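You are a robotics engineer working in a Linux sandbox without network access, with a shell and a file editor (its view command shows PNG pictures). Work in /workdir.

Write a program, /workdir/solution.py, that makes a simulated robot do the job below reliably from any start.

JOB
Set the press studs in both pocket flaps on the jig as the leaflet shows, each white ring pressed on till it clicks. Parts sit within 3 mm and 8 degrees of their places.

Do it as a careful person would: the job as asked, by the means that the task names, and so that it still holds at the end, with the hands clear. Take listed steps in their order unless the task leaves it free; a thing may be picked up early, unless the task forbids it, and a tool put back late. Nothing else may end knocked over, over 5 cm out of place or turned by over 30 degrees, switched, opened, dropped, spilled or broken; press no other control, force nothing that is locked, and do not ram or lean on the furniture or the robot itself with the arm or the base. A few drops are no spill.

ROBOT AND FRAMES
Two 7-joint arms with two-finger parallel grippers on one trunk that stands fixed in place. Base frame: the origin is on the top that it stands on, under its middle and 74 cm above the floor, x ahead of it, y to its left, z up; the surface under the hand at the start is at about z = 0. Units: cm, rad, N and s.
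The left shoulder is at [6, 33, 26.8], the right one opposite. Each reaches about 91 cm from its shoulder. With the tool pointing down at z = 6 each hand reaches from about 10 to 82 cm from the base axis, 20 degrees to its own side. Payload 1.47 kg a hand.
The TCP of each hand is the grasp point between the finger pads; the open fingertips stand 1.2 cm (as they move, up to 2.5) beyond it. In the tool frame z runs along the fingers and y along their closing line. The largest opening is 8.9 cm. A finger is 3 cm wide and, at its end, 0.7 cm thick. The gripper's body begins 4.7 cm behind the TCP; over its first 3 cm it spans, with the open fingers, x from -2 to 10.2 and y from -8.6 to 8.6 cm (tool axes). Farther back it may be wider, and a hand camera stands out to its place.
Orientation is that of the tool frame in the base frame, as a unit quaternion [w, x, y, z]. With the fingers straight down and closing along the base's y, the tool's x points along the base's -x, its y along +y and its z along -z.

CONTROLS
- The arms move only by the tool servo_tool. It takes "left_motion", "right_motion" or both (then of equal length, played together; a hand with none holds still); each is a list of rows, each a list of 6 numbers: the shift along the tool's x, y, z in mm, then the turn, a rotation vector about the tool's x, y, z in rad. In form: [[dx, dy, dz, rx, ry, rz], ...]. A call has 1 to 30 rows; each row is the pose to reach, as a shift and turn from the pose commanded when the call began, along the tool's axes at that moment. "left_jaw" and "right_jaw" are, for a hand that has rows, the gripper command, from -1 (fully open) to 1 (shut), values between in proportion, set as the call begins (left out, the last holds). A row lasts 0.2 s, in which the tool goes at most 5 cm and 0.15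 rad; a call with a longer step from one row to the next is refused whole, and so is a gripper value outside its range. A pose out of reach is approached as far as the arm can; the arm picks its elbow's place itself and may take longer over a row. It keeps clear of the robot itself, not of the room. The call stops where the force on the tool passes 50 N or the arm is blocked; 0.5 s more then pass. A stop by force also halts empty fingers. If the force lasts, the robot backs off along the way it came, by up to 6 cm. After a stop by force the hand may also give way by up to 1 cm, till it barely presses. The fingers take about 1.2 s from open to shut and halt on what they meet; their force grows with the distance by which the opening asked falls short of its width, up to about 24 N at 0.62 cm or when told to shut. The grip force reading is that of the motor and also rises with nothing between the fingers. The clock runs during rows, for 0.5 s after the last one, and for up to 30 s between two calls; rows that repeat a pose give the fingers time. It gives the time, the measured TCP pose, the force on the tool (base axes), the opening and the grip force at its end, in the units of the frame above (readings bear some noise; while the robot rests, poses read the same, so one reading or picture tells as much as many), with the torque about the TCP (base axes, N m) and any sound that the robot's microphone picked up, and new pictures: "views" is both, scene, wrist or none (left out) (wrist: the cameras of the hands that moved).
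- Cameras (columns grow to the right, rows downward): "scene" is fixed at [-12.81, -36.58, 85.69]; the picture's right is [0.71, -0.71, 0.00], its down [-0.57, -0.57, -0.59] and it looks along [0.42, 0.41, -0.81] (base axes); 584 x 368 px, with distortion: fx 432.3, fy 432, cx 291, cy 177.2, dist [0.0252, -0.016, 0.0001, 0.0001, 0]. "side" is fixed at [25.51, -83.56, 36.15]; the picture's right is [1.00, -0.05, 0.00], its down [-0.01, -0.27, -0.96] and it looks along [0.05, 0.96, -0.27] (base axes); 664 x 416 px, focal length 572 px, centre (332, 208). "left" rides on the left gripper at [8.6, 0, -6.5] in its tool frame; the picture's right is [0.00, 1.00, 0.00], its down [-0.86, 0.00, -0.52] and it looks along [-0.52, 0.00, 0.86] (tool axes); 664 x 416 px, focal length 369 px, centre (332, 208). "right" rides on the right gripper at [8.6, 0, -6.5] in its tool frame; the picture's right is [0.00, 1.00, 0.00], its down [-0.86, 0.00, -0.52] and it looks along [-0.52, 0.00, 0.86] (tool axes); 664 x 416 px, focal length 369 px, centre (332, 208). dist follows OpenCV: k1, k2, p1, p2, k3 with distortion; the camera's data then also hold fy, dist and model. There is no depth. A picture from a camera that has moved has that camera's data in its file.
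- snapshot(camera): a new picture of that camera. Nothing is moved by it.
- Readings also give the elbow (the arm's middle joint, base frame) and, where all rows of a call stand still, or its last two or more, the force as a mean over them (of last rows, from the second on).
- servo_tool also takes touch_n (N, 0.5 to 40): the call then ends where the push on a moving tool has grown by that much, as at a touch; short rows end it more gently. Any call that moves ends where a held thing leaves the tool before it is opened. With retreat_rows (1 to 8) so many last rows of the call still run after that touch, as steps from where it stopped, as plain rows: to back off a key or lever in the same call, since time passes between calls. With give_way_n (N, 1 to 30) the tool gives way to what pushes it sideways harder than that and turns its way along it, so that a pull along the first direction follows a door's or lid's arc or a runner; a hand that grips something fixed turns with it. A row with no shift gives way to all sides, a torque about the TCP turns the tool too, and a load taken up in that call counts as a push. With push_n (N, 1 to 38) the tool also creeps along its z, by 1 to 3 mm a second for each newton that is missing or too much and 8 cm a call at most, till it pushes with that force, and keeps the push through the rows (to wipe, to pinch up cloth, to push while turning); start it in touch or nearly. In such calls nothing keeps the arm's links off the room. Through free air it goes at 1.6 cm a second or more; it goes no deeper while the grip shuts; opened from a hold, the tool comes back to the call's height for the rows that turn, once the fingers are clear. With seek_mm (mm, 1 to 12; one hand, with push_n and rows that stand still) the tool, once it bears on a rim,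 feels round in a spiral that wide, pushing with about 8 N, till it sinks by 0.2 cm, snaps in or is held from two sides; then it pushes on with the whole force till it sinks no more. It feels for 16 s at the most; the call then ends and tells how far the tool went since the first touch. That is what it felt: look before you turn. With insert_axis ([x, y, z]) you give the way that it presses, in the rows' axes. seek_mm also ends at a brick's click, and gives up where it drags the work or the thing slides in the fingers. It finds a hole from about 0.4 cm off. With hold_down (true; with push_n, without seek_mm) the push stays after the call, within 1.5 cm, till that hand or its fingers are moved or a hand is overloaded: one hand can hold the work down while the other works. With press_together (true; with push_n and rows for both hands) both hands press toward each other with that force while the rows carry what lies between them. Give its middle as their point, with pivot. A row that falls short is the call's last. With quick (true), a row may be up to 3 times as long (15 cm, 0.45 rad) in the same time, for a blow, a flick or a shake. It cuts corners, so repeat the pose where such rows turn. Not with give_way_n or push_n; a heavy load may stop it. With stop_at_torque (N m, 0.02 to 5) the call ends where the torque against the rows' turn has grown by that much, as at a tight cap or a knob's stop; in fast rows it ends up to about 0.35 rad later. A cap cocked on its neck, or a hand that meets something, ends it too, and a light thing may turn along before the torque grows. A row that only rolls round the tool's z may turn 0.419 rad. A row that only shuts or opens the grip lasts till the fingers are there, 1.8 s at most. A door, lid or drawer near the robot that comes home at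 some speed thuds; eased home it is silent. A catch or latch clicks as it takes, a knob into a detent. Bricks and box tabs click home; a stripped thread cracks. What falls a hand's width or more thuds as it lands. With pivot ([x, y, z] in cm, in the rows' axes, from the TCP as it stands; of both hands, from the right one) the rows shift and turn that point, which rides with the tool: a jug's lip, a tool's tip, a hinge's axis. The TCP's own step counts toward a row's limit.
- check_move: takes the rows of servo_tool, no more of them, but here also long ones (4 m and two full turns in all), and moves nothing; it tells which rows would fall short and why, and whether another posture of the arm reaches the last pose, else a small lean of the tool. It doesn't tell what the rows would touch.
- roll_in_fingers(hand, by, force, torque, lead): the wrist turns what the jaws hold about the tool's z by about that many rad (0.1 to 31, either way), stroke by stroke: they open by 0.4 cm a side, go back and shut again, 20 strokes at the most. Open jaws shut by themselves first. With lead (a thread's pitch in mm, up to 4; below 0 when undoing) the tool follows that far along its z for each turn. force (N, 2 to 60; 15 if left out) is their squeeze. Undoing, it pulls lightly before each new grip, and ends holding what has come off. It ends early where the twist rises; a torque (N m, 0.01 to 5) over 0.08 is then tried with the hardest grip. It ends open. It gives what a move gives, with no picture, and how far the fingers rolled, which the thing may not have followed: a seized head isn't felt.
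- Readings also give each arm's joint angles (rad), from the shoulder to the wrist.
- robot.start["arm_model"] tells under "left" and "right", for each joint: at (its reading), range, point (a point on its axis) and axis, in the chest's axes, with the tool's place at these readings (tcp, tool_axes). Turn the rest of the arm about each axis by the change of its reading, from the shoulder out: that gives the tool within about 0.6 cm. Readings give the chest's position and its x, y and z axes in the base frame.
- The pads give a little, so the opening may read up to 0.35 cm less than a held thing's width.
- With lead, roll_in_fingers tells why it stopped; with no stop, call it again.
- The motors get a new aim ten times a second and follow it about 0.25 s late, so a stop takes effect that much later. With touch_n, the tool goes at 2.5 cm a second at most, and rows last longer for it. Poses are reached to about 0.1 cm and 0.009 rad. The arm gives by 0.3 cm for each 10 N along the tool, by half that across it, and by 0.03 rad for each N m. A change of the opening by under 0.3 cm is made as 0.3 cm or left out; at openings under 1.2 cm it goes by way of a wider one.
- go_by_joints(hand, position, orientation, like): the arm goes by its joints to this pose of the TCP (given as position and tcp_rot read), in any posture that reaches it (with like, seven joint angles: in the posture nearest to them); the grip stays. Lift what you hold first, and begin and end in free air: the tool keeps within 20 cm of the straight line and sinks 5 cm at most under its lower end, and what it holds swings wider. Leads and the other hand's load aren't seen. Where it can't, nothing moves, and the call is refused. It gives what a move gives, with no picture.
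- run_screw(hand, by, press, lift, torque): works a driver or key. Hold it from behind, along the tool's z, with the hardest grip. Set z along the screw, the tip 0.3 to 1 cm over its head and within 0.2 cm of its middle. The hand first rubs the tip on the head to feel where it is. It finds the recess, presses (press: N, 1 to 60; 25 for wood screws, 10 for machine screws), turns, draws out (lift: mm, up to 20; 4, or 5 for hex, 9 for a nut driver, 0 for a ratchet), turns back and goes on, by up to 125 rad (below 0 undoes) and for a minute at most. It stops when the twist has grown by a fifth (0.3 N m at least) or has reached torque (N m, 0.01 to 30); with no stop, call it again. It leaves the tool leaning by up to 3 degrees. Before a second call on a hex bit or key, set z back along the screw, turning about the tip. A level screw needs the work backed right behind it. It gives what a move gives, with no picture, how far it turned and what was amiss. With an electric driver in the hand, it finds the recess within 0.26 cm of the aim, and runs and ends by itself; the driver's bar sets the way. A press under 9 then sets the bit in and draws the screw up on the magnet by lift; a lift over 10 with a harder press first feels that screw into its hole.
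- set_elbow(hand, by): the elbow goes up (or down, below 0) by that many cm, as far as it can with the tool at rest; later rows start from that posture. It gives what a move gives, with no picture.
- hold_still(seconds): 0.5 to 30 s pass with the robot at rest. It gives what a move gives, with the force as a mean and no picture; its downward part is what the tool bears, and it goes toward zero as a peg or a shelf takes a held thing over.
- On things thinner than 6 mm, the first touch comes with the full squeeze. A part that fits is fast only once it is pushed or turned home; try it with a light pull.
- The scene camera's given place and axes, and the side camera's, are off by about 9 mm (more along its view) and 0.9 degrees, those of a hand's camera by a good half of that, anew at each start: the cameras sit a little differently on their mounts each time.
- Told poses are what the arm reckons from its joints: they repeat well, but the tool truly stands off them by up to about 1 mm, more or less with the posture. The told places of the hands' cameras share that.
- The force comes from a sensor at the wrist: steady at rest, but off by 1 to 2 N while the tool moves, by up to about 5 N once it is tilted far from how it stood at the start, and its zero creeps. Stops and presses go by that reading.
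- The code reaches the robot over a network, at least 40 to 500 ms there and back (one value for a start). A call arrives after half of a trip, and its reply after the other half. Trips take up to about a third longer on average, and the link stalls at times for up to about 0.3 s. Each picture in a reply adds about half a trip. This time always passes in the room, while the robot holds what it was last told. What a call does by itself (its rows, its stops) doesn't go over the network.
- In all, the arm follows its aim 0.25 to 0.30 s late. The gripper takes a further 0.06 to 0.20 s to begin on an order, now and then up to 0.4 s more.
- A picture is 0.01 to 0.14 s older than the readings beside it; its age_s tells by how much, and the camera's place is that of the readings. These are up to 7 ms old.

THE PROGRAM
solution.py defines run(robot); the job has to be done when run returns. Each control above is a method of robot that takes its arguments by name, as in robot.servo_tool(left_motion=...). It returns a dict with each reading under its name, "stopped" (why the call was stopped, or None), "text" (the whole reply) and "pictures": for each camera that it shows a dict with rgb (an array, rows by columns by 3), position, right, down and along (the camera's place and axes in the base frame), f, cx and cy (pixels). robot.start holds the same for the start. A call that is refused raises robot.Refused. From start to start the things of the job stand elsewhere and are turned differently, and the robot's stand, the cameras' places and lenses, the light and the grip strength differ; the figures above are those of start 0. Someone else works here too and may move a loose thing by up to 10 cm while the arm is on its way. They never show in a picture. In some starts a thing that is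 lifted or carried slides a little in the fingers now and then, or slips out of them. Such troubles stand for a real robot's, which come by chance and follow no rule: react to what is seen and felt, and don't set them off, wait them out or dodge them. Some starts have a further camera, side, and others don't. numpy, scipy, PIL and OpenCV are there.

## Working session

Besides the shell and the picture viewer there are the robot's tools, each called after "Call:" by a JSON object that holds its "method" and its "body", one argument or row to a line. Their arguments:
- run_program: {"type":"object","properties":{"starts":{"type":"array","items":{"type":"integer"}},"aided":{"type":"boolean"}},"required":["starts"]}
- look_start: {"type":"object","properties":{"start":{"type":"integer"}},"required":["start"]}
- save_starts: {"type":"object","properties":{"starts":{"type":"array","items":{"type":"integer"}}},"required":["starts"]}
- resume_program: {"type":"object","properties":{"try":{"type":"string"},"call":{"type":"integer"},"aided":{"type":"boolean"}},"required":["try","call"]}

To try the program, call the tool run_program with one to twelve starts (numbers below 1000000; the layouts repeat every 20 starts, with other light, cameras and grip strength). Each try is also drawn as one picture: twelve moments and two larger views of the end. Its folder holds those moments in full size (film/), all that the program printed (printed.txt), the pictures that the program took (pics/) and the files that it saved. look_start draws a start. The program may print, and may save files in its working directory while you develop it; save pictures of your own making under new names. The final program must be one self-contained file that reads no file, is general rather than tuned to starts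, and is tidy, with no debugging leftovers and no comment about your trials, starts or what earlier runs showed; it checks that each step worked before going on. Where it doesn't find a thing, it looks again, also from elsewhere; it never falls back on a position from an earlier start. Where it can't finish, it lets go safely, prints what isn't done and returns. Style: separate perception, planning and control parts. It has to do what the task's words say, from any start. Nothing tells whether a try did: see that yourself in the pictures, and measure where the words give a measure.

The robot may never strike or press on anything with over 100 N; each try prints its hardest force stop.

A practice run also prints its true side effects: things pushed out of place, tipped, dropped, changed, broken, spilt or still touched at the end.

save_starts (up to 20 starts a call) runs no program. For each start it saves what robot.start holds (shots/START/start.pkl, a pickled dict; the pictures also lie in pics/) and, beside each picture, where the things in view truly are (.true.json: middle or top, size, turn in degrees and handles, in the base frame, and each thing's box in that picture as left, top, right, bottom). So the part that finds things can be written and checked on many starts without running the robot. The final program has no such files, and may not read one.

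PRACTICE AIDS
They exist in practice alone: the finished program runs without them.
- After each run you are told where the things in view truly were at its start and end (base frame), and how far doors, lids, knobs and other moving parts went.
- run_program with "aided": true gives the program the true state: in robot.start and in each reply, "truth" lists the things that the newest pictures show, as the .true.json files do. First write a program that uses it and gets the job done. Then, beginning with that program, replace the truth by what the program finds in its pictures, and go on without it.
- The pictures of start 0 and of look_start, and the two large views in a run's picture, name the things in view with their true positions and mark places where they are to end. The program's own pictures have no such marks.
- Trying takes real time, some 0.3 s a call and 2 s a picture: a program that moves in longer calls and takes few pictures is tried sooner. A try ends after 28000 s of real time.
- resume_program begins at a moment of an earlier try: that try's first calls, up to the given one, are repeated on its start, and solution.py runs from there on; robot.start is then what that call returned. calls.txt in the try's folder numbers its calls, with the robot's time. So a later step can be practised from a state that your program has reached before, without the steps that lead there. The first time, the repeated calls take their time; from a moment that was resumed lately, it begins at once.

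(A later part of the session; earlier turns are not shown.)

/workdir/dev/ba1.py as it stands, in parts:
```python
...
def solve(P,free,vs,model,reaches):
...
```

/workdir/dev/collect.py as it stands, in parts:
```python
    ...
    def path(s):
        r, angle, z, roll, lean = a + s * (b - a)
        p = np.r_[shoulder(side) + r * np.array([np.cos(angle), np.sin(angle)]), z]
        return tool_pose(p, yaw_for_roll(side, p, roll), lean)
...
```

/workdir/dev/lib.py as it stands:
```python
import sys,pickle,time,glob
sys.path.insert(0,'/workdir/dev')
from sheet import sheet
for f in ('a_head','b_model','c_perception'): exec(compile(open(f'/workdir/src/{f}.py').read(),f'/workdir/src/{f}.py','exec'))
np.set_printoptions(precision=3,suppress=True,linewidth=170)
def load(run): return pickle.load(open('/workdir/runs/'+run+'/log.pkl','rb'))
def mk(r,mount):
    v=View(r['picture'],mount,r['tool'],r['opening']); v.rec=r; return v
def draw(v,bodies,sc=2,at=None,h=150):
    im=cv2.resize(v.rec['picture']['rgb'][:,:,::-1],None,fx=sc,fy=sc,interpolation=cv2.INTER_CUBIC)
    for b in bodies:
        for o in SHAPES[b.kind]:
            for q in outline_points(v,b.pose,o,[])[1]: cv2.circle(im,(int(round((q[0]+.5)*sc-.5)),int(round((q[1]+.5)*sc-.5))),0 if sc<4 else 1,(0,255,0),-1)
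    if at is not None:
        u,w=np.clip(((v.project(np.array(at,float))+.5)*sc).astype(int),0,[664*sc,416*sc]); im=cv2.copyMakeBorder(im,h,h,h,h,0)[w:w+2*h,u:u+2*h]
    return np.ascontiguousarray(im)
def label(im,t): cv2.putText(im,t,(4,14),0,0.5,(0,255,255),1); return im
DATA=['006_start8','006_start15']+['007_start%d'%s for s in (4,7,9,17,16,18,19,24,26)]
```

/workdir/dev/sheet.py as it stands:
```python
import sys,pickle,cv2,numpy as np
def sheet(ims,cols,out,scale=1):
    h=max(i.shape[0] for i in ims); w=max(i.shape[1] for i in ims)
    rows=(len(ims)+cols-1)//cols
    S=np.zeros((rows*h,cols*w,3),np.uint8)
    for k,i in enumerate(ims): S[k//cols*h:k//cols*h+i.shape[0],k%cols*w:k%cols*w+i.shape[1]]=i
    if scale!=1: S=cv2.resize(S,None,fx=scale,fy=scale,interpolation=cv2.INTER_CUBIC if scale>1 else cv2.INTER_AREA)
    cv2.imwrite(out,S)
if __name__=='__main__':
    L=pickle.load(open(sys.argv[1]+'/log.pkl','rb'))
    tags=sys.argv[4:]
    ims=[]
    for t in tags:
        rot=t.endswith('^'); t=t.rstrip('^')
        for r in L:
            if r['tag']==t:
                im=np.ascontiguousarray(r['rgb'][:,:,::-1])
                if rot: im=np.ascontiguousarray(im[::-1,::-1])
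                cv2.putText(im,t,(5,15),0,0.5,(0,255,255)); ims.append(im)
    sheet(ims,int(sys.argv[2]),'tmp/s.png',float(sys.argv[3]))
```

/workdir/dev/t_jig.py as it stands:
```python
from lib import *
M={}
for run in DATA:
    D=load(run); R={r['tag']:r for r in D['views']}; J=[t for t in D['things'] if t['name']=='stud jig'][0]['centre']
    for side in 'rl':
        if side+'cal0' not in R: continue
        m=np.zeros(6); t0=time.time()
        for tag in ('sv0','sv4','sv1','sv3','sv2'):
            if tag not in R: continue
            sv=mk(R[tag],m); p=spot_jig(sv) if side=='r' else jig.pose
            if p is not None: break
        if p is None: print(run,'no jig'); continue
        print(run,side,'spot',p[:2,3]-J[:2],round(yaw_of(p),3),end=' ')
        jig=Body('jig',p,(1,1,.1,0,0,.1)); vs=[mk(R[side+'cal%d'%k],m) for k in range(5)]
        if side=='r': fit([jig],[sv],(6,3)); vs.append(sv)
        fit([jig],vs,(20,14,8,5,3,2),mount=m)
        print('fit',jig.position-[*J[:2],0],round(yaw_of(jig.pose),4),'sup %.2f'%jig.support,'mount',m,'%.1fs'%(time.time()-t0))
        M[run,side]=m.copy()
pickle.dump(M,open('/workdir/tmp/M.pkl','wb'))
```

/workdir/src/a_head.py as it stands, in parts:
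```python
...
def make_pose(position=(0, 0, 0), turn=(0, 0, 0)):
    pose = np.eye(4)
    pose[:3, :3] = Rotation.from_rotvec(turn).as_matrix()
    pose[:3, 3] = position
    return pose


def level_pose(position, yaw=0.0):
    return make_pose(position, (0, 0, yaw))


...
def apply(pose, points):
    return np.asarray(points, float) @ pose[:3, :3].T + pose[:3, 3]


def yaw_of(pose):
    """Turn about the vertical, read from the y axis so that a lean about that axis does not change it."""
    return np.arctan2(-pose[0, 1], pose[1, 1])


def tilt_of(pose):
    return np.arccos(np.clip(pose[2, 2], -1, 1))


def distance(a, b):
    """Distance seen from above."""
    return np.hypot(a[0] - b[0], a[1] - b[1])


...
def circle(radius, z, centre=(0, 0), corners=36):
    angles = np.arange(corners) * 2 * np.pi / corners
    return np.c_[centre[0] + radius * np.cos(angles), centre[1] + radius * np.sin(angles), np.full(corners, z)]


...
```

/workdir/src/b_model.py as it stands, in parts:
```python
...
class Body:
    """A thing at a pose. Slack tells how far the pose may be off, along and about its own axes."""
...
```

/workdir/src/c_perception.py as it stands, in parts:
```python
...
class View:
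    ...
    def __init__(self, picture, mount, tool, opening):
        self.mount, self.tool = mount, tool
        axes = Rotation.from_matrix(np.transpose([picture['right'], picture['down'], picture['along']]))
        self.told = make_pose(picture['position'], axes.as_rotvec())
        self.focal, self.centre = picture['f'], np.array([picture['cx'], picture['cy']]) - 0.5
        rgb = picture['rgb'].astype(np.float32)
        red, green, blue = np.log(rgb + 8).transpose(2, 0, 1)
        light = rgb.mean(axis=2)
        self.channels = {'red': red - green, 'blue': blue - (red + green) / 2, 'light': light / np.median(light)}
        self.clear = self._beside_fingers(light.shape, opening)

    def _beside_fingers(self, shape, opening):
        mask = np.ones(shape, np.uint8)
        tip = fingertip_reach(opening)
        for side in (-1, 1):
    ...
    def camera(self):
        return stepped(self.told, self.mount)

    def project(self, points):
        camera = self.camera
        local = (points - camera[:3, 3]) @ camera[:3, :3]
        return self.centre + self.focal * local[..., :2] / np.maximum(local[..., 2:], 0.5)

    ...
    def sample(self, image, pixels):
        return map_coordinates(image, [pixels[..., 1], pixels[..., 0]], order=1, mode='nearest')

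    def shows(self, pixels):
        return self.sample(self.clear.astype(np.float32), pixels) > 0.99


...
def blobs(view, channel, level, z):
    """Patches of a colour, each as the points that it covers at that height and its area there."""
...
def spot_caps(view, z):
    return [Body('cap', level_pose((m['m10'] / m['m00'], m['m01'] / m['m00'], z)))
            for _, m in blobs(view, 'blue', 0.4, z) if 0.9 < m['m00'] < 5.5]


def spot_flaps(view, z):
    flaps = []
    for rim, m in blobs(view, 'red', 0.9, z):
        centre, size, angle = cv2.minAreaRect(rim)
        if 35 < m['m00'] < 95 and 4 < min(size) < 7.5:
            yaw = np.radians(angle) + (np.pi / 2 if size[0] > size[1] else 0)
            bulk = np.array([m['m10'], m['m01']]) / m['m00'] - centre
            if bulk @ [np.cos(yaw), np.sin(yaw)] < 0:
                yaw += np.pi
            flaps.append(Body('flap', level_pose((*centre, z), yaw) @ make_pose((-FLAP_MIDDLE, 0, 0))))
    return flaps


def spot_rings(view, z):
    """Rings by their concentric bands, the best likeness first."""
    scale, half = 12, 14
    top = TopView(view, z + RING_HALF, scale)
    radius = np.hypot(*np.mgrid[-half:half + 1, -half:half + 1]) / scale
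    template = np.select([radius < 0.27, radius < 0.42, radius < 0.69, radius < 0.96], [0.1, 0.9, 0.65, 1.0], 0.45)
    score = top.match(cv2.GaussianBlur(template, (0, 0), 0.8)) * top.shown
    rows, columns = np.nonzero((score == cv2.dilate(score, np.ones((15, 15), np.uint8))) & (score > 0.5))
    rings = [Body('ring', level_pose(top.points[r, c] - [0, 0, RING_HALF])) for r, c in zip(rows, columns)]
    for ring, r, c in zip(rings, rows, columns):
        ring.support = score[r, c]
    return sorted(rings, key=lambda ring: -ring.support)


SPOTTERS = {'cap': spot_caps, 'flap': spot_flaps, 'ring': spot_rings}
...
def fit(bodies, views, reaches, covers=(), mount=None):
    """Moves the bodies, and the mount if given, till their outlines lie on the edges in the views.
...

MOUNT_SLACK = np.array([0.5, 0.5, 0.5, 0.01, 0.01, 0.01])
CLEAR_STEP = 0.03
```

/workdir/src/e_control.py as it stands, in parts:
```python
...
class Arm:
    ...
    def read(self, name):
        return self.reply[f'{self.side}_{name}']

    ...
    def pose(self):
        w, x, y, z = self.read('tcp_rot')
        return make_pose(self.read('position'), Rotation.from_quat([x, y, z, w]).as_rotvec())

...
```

View /workdir/tmp/s.png

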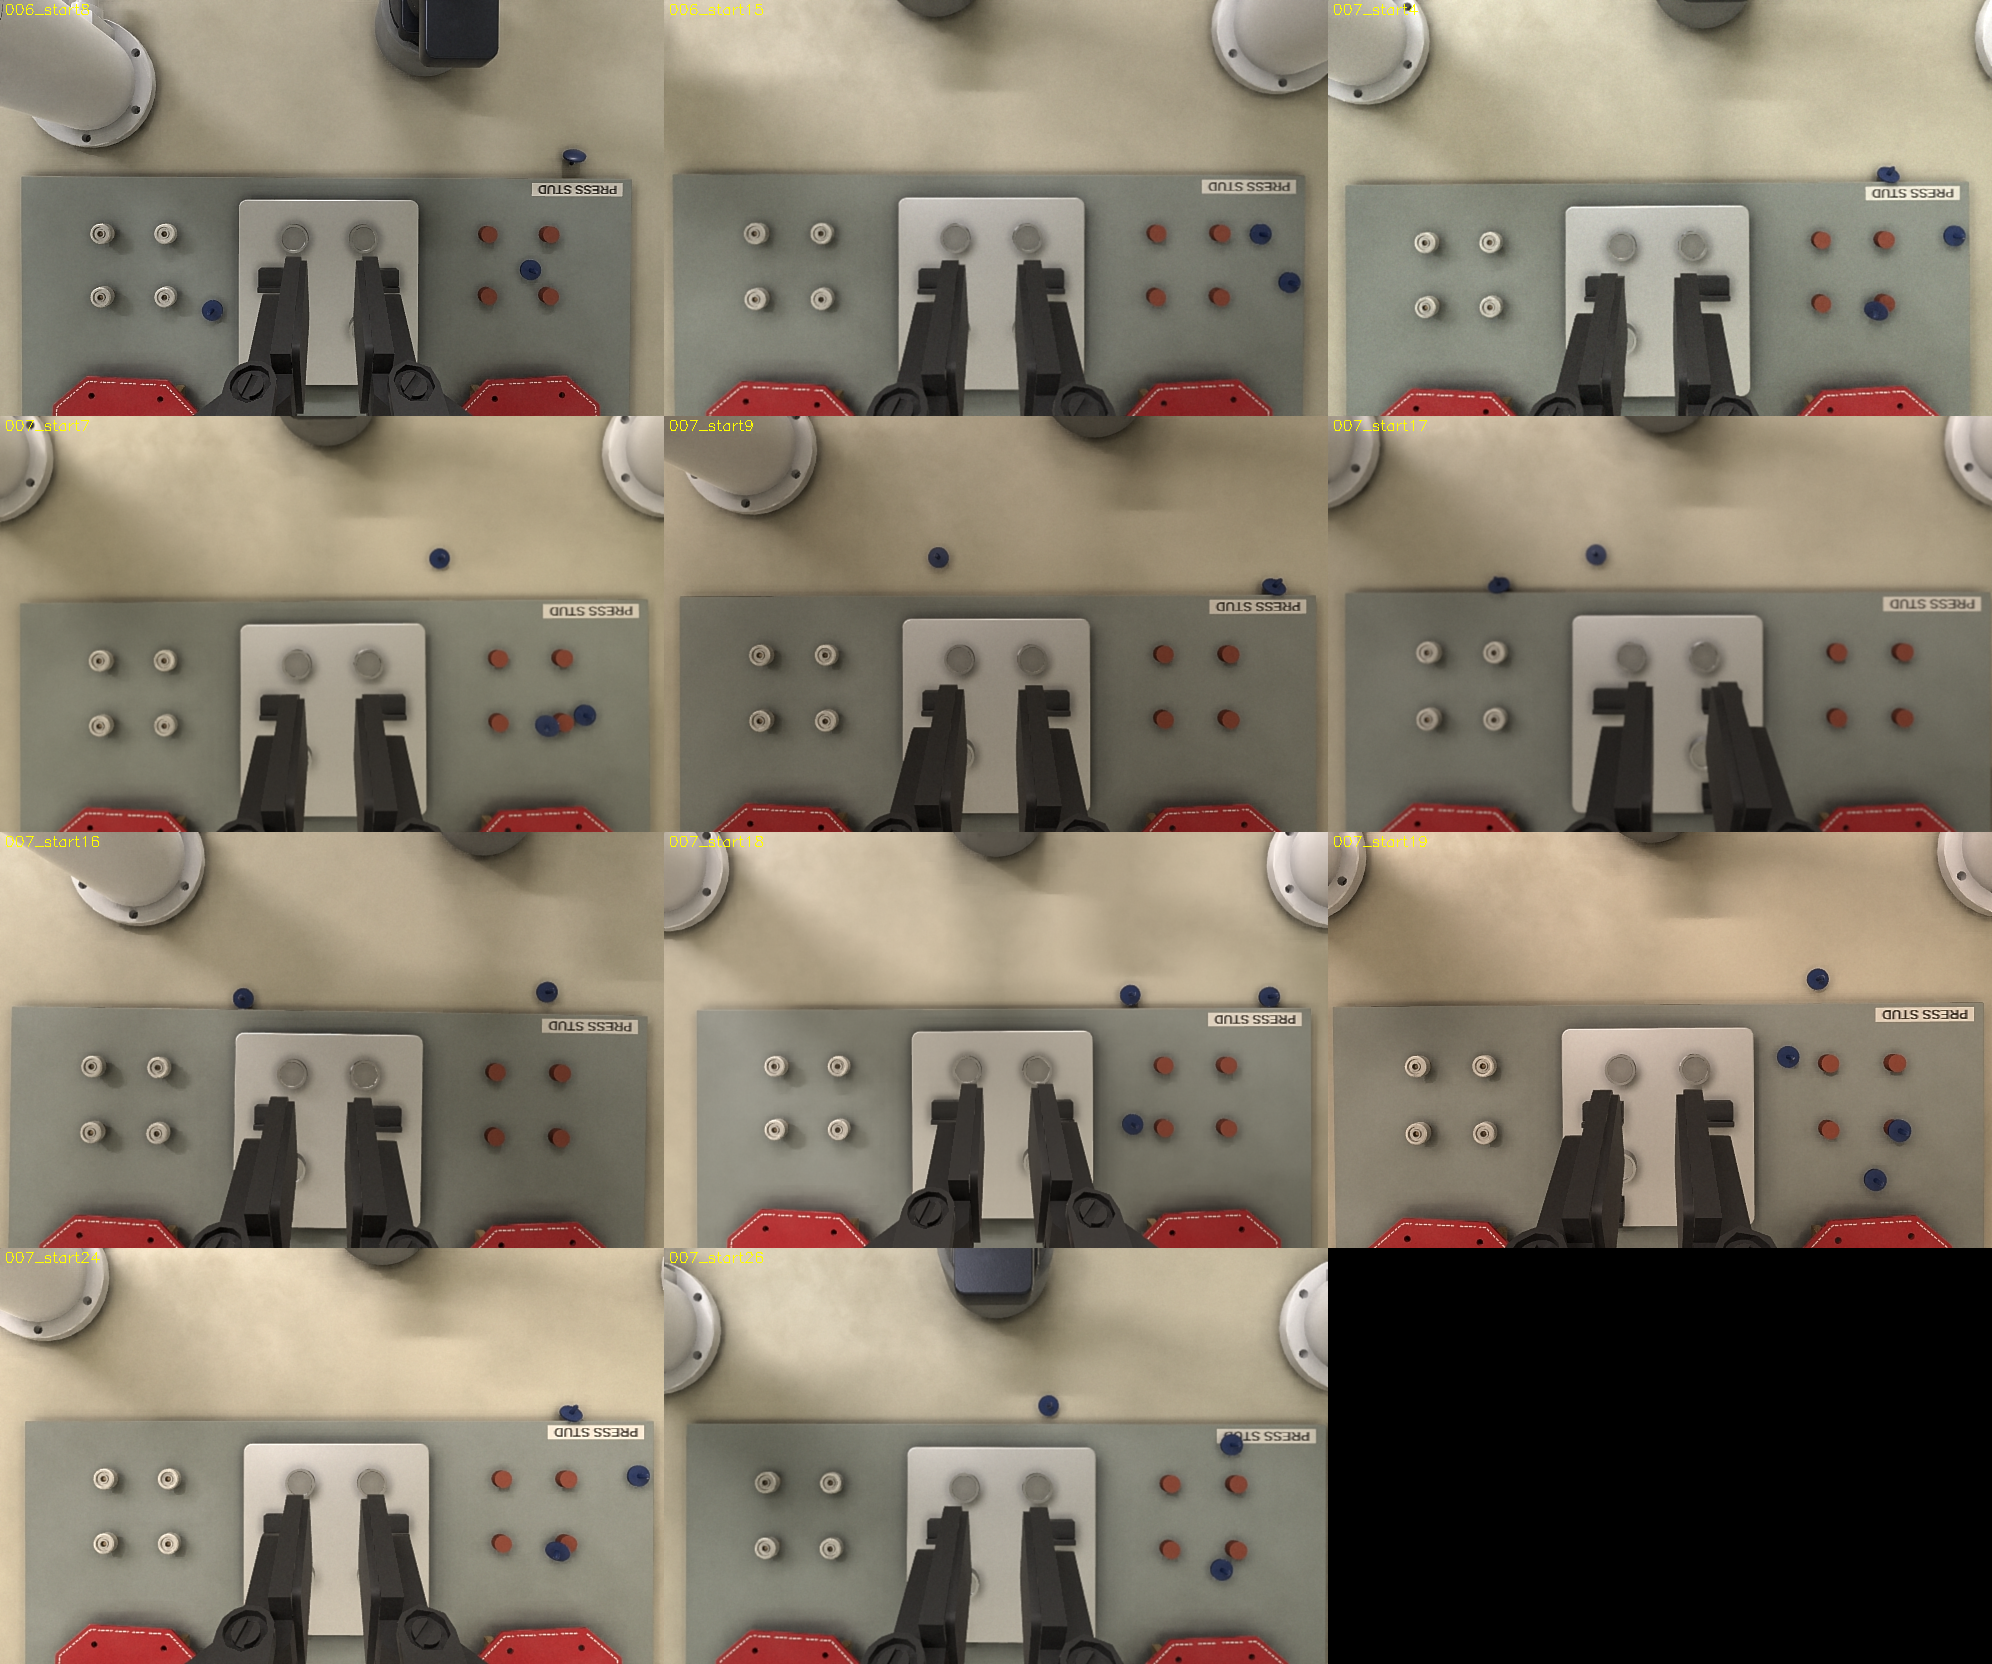

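```bash
cd /workdir && cat > dev/t_stat.py <<'E'
from lib import *
M=pickle.load(open('/workdir/tmp/M.pkl','rb'))
for run in DATA:
    D=load(run); caps=[];bg=[];fl=[];pegs=[];med=[];dark=[]
    B=np.array([t for t in D['things'] if 'board' in t['name']][0]['centre'])
    for r in D['views']:
        if r['side']!='right': continue
        v=mk(r,M[run,'r']); bl=cv2.GaussianBlur(v.channels['blue'],(0,0),1); m=np.median(bl[v.clear>0]); bl=bl-m; med.append(m)
        rd=cv2.GaussianBlur(v.channels['red'],(0,0),1); rd=rd-np.median(rd[v.clear>0])
        mask=v.clear.copy()
        for t in r['truth']:
            c=np.array(t['centre'])
            if t['name']=='stud cap':
                P=v.project(c-[0,0,.35]+circle(.5,0)); cv2.circle(mask,tuple(v.project(c).astype(int).tolist()),50,0,-1)
                if v.shows(P).all(): caps.append(np.median(v.sample(bl,P)))
            if 'flap' in t['name']:
                P=v.project(c+circle(1.5,0))
                if v.shows(P).all(): fl.append(np.median(v.sample(rd,P)))
        P=v.project(B*[1,1,0]+[-10.5,15.5,0]+circle(.4,1.7))
        if v.shows(P).all(): pegs.append(np.median(v.sample(rd,P)))
        bg.append(np.percentile(bl[mask>0],99.5))
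    print(run,'med',np.percentile(med,[0,100]),'cap',np.percentile(caps,[0,10,50,100]),'bg',np.percentile(bg,[50,90,100]),'flap',np.percentile(fl,[0,100]),'peg',np.percentile(pegs,[0,100]))
E
python3 dev/t_stat.py
```

```text
006_start8 med [-0.148 -0.069] cap [0.004 0.421 0.529 0.658] bg [0.062 0.167 0.193] flap [0.989 1.224] peg [0.516 0.581]
006_start15 med [-0.162 -0.081] cap [0.388 0.461 0.539 0.659] bg [0.061 0.094 0.098] flap [0.972 1.234] peg [0.536 0.578]
007_start4 med [-0.167 -0.069] cap [0.184 0.385 0.502 0.688] bg [0.078 0.103 0.131] flap [0.97  1.201] peg [0.457 0.579]
007_start7 med [-0.216 -0.139] cap [0.234 0.389 0.523 0.661] bg [0.065 0.119 0.164] flap [0.969 1.218] peg [0.529 0.577]
007_start9 med [-0.246 -0.136] cap [0.228 0.461 0.512 0.625] bg [0.086 0.126 0.138] flap [0.991 1.218] peg [0.53  0.579]
007_start17 med [-0.208 -0.112] cap [0.172 0.249 0.478 0.721] bg [0.076 0.119 0.126] flap [0.882 1.215] peg [0.498 0.572]
007_start16 med [-0.199 -0.109] cap [0.335 0.486 0.552 0.606] bg [0.069 0.109 0.123] flap [0.97  1.222] peg [0.518 0.56 ]
007_start18 med [-0.193 -0.104] cap [0.43  0.472 0.518 0.648] bg [0.052 0.117 0.134] flap [0.976 1.204] peg [0.473 0.582]
007_start19 med [-0.249 -0.16 ] cap [0.207 0.402 0.566 0.671] bg [0.068 0.135 0.153] flap [0.967 1.207] peg [0.497 0.605]
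007_start24 med [-0.201 -0.108] cap [0.351 0.431 0.5   0.647] bg [0.083 0.127 0.134] flap [0.976 1.204] peg [0.528 0.571]
007_start26 med [-0.183 -0.094] cap [0.173 0.359 0.544 0.677] bg [0.083 0.131 0.238] flap [0.97  1.211] peg [0.536 0.58 ]
```

```bash
cd /workdir && python3 - <<'E'
s=open('src/c_perception.py').read()
s=s.replace("""        self.channels = {'red': red - green, 'blue': blue - (red + green) / 2, 'light': light / np.median(light)}
        self.clear = self._beside_fingers(light.shape, opening)
""","""        self.clear = self._beside_fingers(light.shape, opening)
        colours = {'red': red - green, 'blue': blue - (red + green) / 2}
        self.channels = {name: image - np.median(image[self.clear > 0]) for name, image in colours.items()}
        self.channels['light'] = light / np.median(light[self.clear > 0])
""")
s=s.replace("blobs(view, 'blue', 0.4, z) if 0.9 < m['m00'] < 5.5","blobs(view, 'blue', 0.27, z) if 0.6 < m['m00'] < 5.5").replace("blobs(view, 'red', 0.9, z)","blobs(view, 'red', 0.75, z)").replace("score > 0.5)","score > 0.55)")
s=s.replace("""MOUNT_SLACK = np.array""","""def crossing(rays):
    \"\"\"The point nearest to rays that are given as an origin and one more point.\"\"\"
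    matrix, total = np.zeros((3, 3)), np.zeros(3)
    for origin, point in rays:
        direction = (point - origin) / np.linalg.norm(point - origin)
        across = np.eye(3) - np.outer(direction, direction)
        matrix, total = matrix + across, total + across @ origin
    return np.linalg.solve(matrix, total)


def nearest(bodies, place, within):
    bodies = [body for body in bodies if distance(body.position, place) < within]
    return min(bodies, key=lambda body: distance(body.position, place), default=None)


def measure_round(kind, place, views):
    \"\"\"The cap or ring near a place, from two views; None if they don't show it.\"\"\"
    spots = [nearest(SPOTTERS[kind](view, place[2]), place, 2.5) for view in views]
    if None in spots:
        return None
    middle = crossing([(view.camera[:3, 3], spot.position) for view, spot in zip(views, spots)])
    best = None
    for tilt in LIKELY_TILTS[kind]:
        for yaw in np.arange(8 if tilt else 1) * np.pi / 4:
            body = Body(kind, level_pose(middle, yaw) @ make_pose(turn=(0, tilt, 0)), (0.5, 0.5, 0.5, 0.3, 0.3, 0))
            fit([body], views, (7, 4, 3, 2))
            if best is None or body.support > best.support:
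                best = body
        ALL.append((tilt, best.support, tilt_of(best.pose)))
    return best
ALL = []

LIKELY_TILTS = {'cap': np.radians([0, 38, 131]), 'ring': np.radians([0])}
MOUNT_SLACK = np.array""")
open('src/c_perception.py','w').write(s)
E
python3 dev/t_spot.py | grep -E "cap|FP [1-9]"; cat > dev/t_meas.py <<'E'
from lib import *
M=pickle.load(open('/workdir/tmp/M.pkl','rb')); ims=[]
for run in DATA:
    D=load(run); R={r['tag']:r for r in D['views']}
    for tag,kind in [('cap%d'%i,'cap') for i in range(4)]+[('ring0','ring')]:
        if tag+'a' not in R or tag+'b' not in R: continue
        vs=[mk(R[tag+x],M[run,'r']) for x in 'ab']; t=R[tag+'a']['target']; c=np.array(t['centre']); ALL.clear(); t0=time.time()
        b=measure_round(kind,np.r_[c[:2]+.4,1.1 if kind=='cap' else 1.9],vs)
        if b is None: print(run,tag,'None'); continue
        e=apply(b.pose,(0,0,.45 if kind=='cap' else 0))-c
        print(run[4:],tag,'err',e.round(2),'tilt %.0f/%d'%(np.degrees(tilt_of(b.pose)),t['tilt']),'dir %.0f/%.0f'%(np.degrees(np.arctan2(b.pose[1,2],b.pose[0,2])),t['yaw']) if t['tilt'] else '',' '.join('%.2f@%.0f'%(s,np.degrees(a)) for _,s,a in ALL),'%.1fs'%(time.time()-t0))
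        if t['tilt'] or b.support<.85: ims+=[label(draw(v,[b],5,b.position,160),run+tag) for v in vs]
sheet(ims,6,'/workdir/tmp/s.png')
E
python3 dev/t_meas.py
```

```text
006_start8 cap hit 10 miss 0 maxerr 0.48 range -0.00 -0.00 FP 0 []
006_start15 cap hit 5 miss 0 maxerr 0.20 range -0.00 -0.00 FP 0 []
006_start15 flap hit 0 miss 0 maxerr 0.00 range 0.00 0.00 FP 1 [(6, 16, 0.0)]
007_start4 cap hit 12 miss 0 maxerr 0.72 range -0.00 -0.00 FP 0 []
007_start7 cap hit 14 miss 0 maxerr 0.71 range -0.00 -0.00 FP 0 []
  miss 007_start9 sv0 cap [16.5, -15.0, 0.7]
007_start9 cap hit 8 miss 1 maxerr 0.55 range -0.00 -0.00 FP 0 []
007_start17 cap hit 8 miss 0 maxerr 0.61 range -0.00 -0.00 FP 0 []
007_start16 cap hit 9 miss 0 maxerr 1.05 range -0.00 -0.00 FP 0 []
007_start16 flap hit 2 miss 0 maxerr 0.30 range -0.06 3.08 FP 1 [(6, -16, 0.0)]
007_start18 cap hit 12 miss 0 maxerr 1.25 range -0.00 -0.00 FP 0 []
007_start19 cap hit 16 miss 0 maxerr 0.91 range -0.00 -0.00 FP 0 []
007_start24 cap hit 12 miss 0 maxerr 0.69 range -0.00 -0.00 FP 0 []
007_start26 cap hit 12 miss 0 maxerr 1.01 range -0.00 -0.00 FP 0 []
006_start8 cap0 None
start8 cap1 err [ 0.06 -0.1  -0.13] tilt 132/131 dir 10/174 0.66@47 0.70@47 0.86@132 0.3s
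start8 cap2 err [-0.   -0.15 -0.02] tilt 1/0  1.00@1 1.00@1 1.00@1 0.3s
start8 cap3 err [-0.03 -0.12 -0.09] tilt 2/0  1.00@2 1.00@2 1.00@2 0.3s
start8 ring0 err [-0.02 -0.12 -0.12] tilt 1/0  0.92@1 0.0s
start15 cap1 err [ 0.17 -0.07 -0.14] tilt 1/0  1.00@1 1.00@1 1.00@1 0.3s
start15 cap2 err [ 0.14 -0.13 -0.07] tilt 2/0  1.00@2 1.00@2 1.00@2 0.3s
start15 ring0 err [ 0.04 -0.13 -0.1 ] tilt 1/0  0.95@1 0.1s
start4 cap0 err [-0.1   0.1  -0.22] tilt 2/0  1.00@2 1.00@2 1.00@2 0.3s
start4 cap1 err [-0.18  0.16 -0.2 ] tilt 40/37 dir 176/156 0.87@30 0.95@40 0.95@40 0.3s
start4 cap2 err [-0.07  0.1  -0.22] tilt 1/0  1.00@1 1.00@1 1.00@1 0.2s
start4 cap3 err [-0.04  0.07 -0.26] tilt 42/43 dir -56/32 0.63@37 0.95@42 0.95@42 0.3s
start4 ring0 err [-0.01  0.07 -0.29] tilt 2/0  0.94@2 0.0s
007_start7 cap0 None
start7 cap1 err [ 0.07  0.02 -0.01] tilt 2/0  1.00@2 1.00@2 1.00@2 0.2s
start7 cap2 err [ 0.08  0.   -0.02] tilt 2/0  1.00@2 1.00@2 1.00@2 0.2s
start7 cap3 err [ 0.01  0.03 -0.05] tilt 29/30 dir -80/-92 0.90@29 0.91@29 0.91@29 0.2s
start7 ring0 err [ 0.    0.02 -0.05] tilt 4/0  0.89@4 0.0s
start9 cap0 err [-0.02 -0.02 -0.  ] tilt 35/35 dir -178/154 0.92@31 0.95@35 0.95@35 0.2s
start9 cap1 err [ 0.03 -0.03 -0.  ] tilt 5/0  0.96@5 1.00@5 1.00@5 0.2s
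start9 cap2 err [ 0.01 -0.01 -0.01] tilt 1/0  1.00@1 1.00@1 1.00@1 0.3s
start9 cap3 err [ 0.04 -0.04 -0.08] tilt 1/0  1.00@1 1.00@1 1.00@1 0.3s
start9 ring0 err [ 0.01 -0.02 -0.02] tilt 4/0  0.91@4 0.0s
007_start17 cap0 None
start17 cap1 err [0.07 0.   0.08] tilt 41/38 dir 180/40 0.94@36 0.95@41 0.95@41 0.3s
start17 cap2 err [0.06 0.04 0.08] tilt 3/0  1.00@3 1.00@3 1.00@3 0.5s
start17 cap3 err [0.1  0.01 0.05] tilt 2/0  1.00@2 1.00@2 1.00@2 0.3s
start17 ring0 err [ 0.08 -0.01  0.05] tilt 2/0  0.91@2 0.0s
start16 cap0 err [ 0.    0.1  -0.13] tilt 5/0  1.00@5 1.00@5 1.00@5 0.2s
start16 cap2 err [ 0.12  0.1  -0.08] tilt 0/0  1.00@0 1.00@0 1.00@0 0.2s
start16 cap3 err [ 0.14  0.09 -0.08] tilt 1/0  1.00@1 1.00@1 1.00@1 0.2s
start16 ring0 err [ 0.17  0.02 -0.15] tilt 1/0  0.97@1 0.0s
start18 cap0 err [ 0.    0.08 -0.03] tilt 4/0  1.00@4 1.00@4 1.00@4 0.2s
start18 cap2 err [-0.02  0.1   0.05] tilt 1/0  1.00@1 1.00@1 1.00@1 0.2s
start18 cap3 err [-0.02  0.09  0.01] tilt 1/0  1.00@1 1.00@1 1.00@1 0.2s
start18 ring0 err [ 0.01  0.09 -0.03] tilt 1/0  0.98@1 0.0s
start19 cap0 err [0.03 0.05 0.09] tilt 5/0  1.00@5 1.00@5 1.00@5 0.2s
007_start19 cap1 None
start19 cap2 err [-0.04  0.1   0.13] tilt 0/0  1.00@0 1.00@0 1.00@0 0.2s
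start19 cap3 err [-0.    0.07  0.08] tilt 0/0  1.00@0 1.00@0 1.00@0 0.2s
start19 ring0 err [0.01 0.05 0.05] tilt 3/0  0.93@3 0.0s
start24 cap0 err [ 0.02  0.06 -0.06] tilt 1/0  1.00@1 1.00@1 1.00@1 0.2s
start24 cap1 err [-0.09  0.11  0.01] tilt 40/37 dir 178/156 0.95@36 0.97@40 0.97@40 0.2s
start24 cap2 err [ 0.04  0.06 -0.06] tilt 1/0  1.00@1 1.00@1 1.00@1 0.2s
start24 cap3 err [ 0.07  0.03 -0.12] tilt 41/43 dir -55/32 0.96@41 0.98@41 0.98@41 0.2s
start24 ring0 err [ 0.12 -0.   -0.02] tilt 5/0  0.89@5 0.0s
007_start26 cap1 None
start26 cap2 err [ 0.03  0.02 -0.01] tilt 1/0  1.00@1 1.00@1 1.00@1 0.2s
start26 cap3 err [0.04 0.   0.05] tilt 2/0  1.00@2 1.00@2 1.00@2 0.3s
start26 ring0 err [ 0.04 -0.03 -0.02] tilt 4/0  0.92@4 0.0s
```

View /workdir/tmp/s.png

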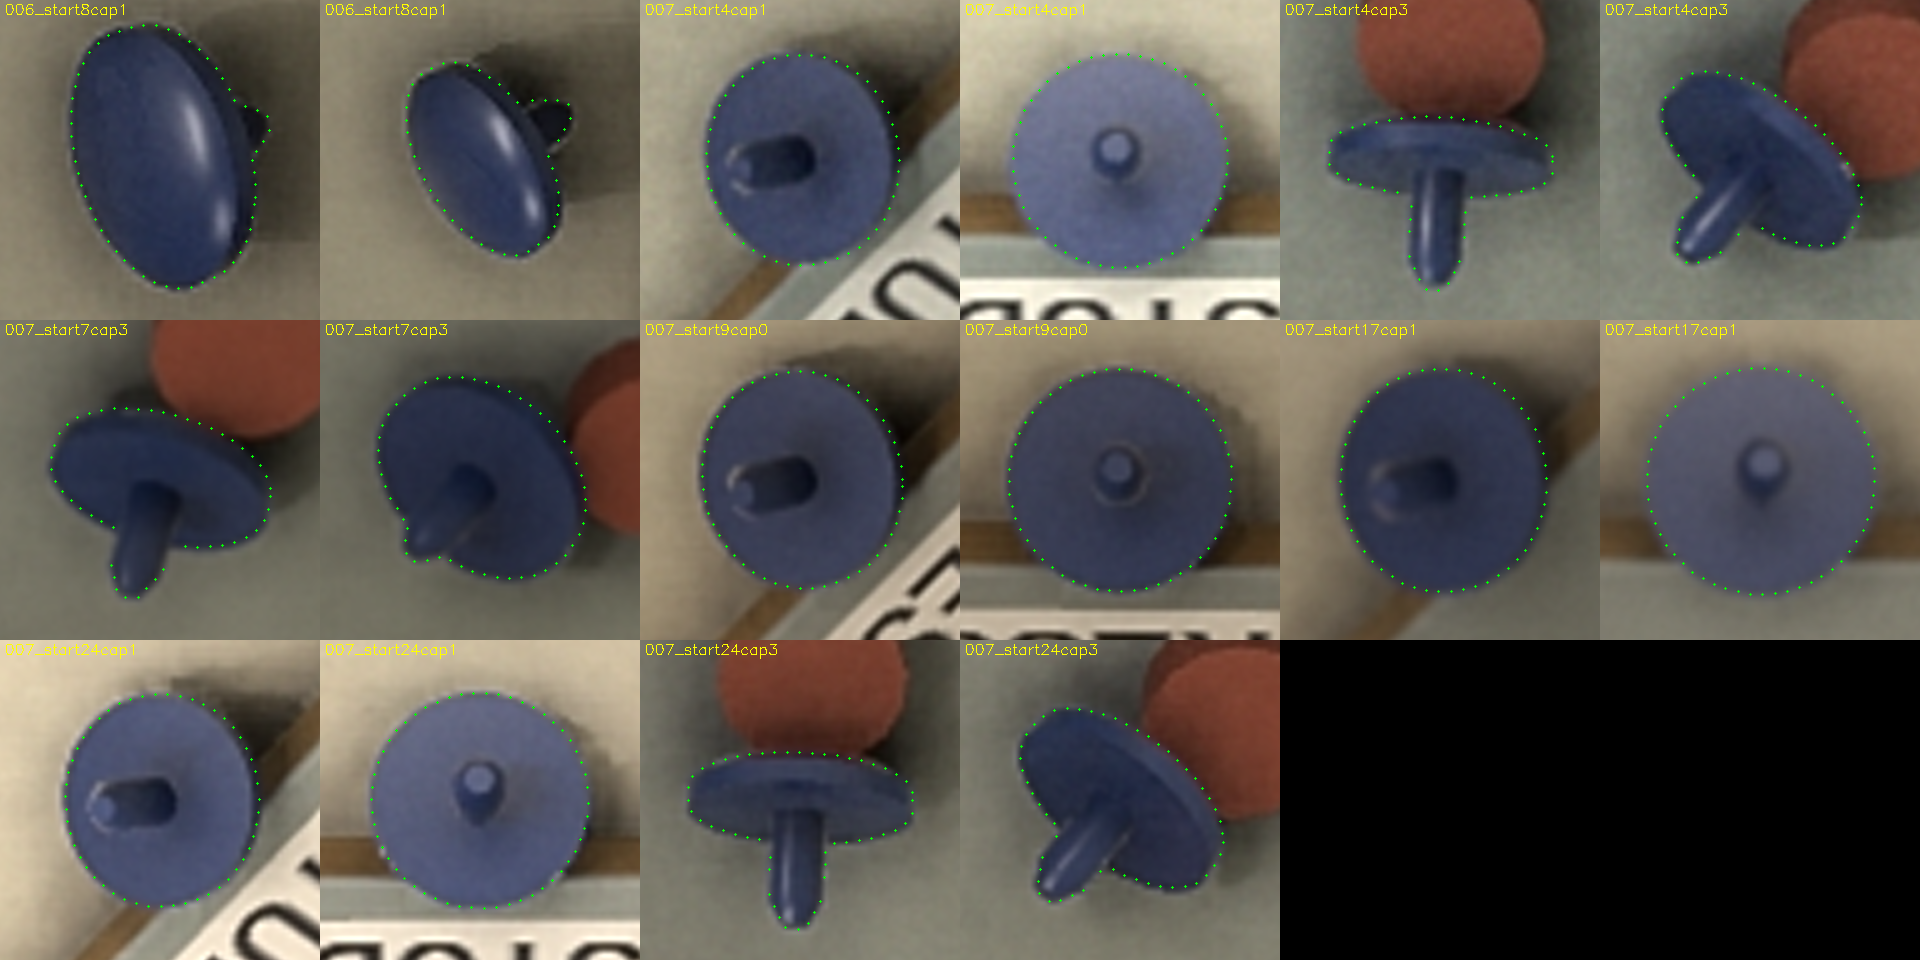

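```bash
cd /workdir && sed -i "s/jig=Body('jig',p,(1,1,.1,0,0,.1))/jig=Body('jig',p,(1,1,0,0,0,.1))/; s/; vs.append(sv)//" dev/t_jig.py && python3 dev/t_jig.py | cut -c1-150 && python3 dev/t_meas.py | awk '{print}' | grep -v None | sed 's/tilt.*//' | paste - - - | column -t | head -20; python3 - <<'E'
import sys; sys.path.insert(0,'/workdir/dev')
from lib import *
M=pickle.load(open('/workdir/tmp/M.pkl','rb')); ims=[]
for run,tag in (('007_start7','cap0'),('007_start17','cap0'),('007_start26','cap1'),('007_start16','cap0')):
    R={r['tag']:r for r in load(run)['views']}
    for x in 'ab':
        r=R[tag+x]; v=mk(r,M[run,'r']); ims.append(label(draw(v,[],4,r['target']['centre'],160),run+' yaw %.0f'%np.degrees(yaw_of(r['tool']))))
sheet(ims,4,'/workdir/tmp/s.png')
E
```

```text
006_start8 r spot [ 0.142 -0.154] -0.0 fit [ 0.009 -0.124  0.   ] -0.0011 sup 0.95 mount [-0.052 -0.153 -1.081 -0.007  0.005 -0.   ] 0.5s
006_start8 l spot [ 0.009 -0.124] -0.001 fit [0.063 0.058 0.   ] -0.0036 sup 0.93 mount [-0.538  0.046 -0.021 -0.003  0.005  0.008] 0.4s
006_start15 r spot [ 0.03  -0.714] -0.0 fit [ 0.075 -0.088  0.   ] -0.0021 sup 0.90 mount [ 0.045 -0.1    0.149 -0.007  0.01   0.003] 0.5s
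007_start4 r spot [ 0.674 -0.982] -0.0 fit [-0.019  0.105  0.   ] -0.0047 sup 0.88 mount [ 0.372 -0.512 -0.286  0.003 -0.002  0.004] 0.6s
007_start7 r spot [ 1.014 -0.145] -0.0 fit [0.026 0.023 0.   ] 0.0026 sup 0.90 mount [ 0.115 -0.495 -0.098  0.008 -0.004  0.001] 0.4s
007_start9 r spot [ 0.445 -0.015] -0.0 fit [ 0.013 -0.028  0.   ] -0.0003 sup 0.93 mount [ 0.206 -0.207  0.395  0.003 -0.005 -0.005] 0.5s
007_start17 r spot [0.325 0.72 ] -0.0 fit [0.052 0.011 0.   ] 0.0049 sup 0.88 mount [-0.661 -0.078  0.815  0.     0.002 -0.004] 0.4s
007_start16 r spot [ 0.383 -0.617] -0.0 fit [0.131 0.11  0.   ] -0.0055 sup 0.89 mount [ 0.307 -0.238  0.365 -0.001  0.001 -0.009] 0.6s
007_start18 r spot [-0.085  0.138] -0.0 fit [-0.005  0.085  0.   ] 0.0021 sup 0.93 mount [-0.287  0.128 -0.872  0.002 -0.007 -0.002] 0.4s
007_start19 r spot [-0.192 -0.271] -0.0 fit [0.003 0.07  0.   ] 0.0024 sup 0.92 mount [ 0.361  0.13   1.12  -0.004 -0.001  0.002] 0.4s
007_start24 r spot [-0.034  0.061] -0.0 fit [0.077 0.044 0.   ] -0.001 sup 0.91 mount [-0.01   0.333 -0.128  0.002 -0.006  0.003] 0.6s
007_start26 r spot [0.152 0.257] -0.0 fit [ 0.036 -0.009  0.   ] -0.0005 sup 0.90 mount [ 0.138  0.093  0.579  0.001 -0.013 -0.007] 0.4sbash: column: command not found
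```

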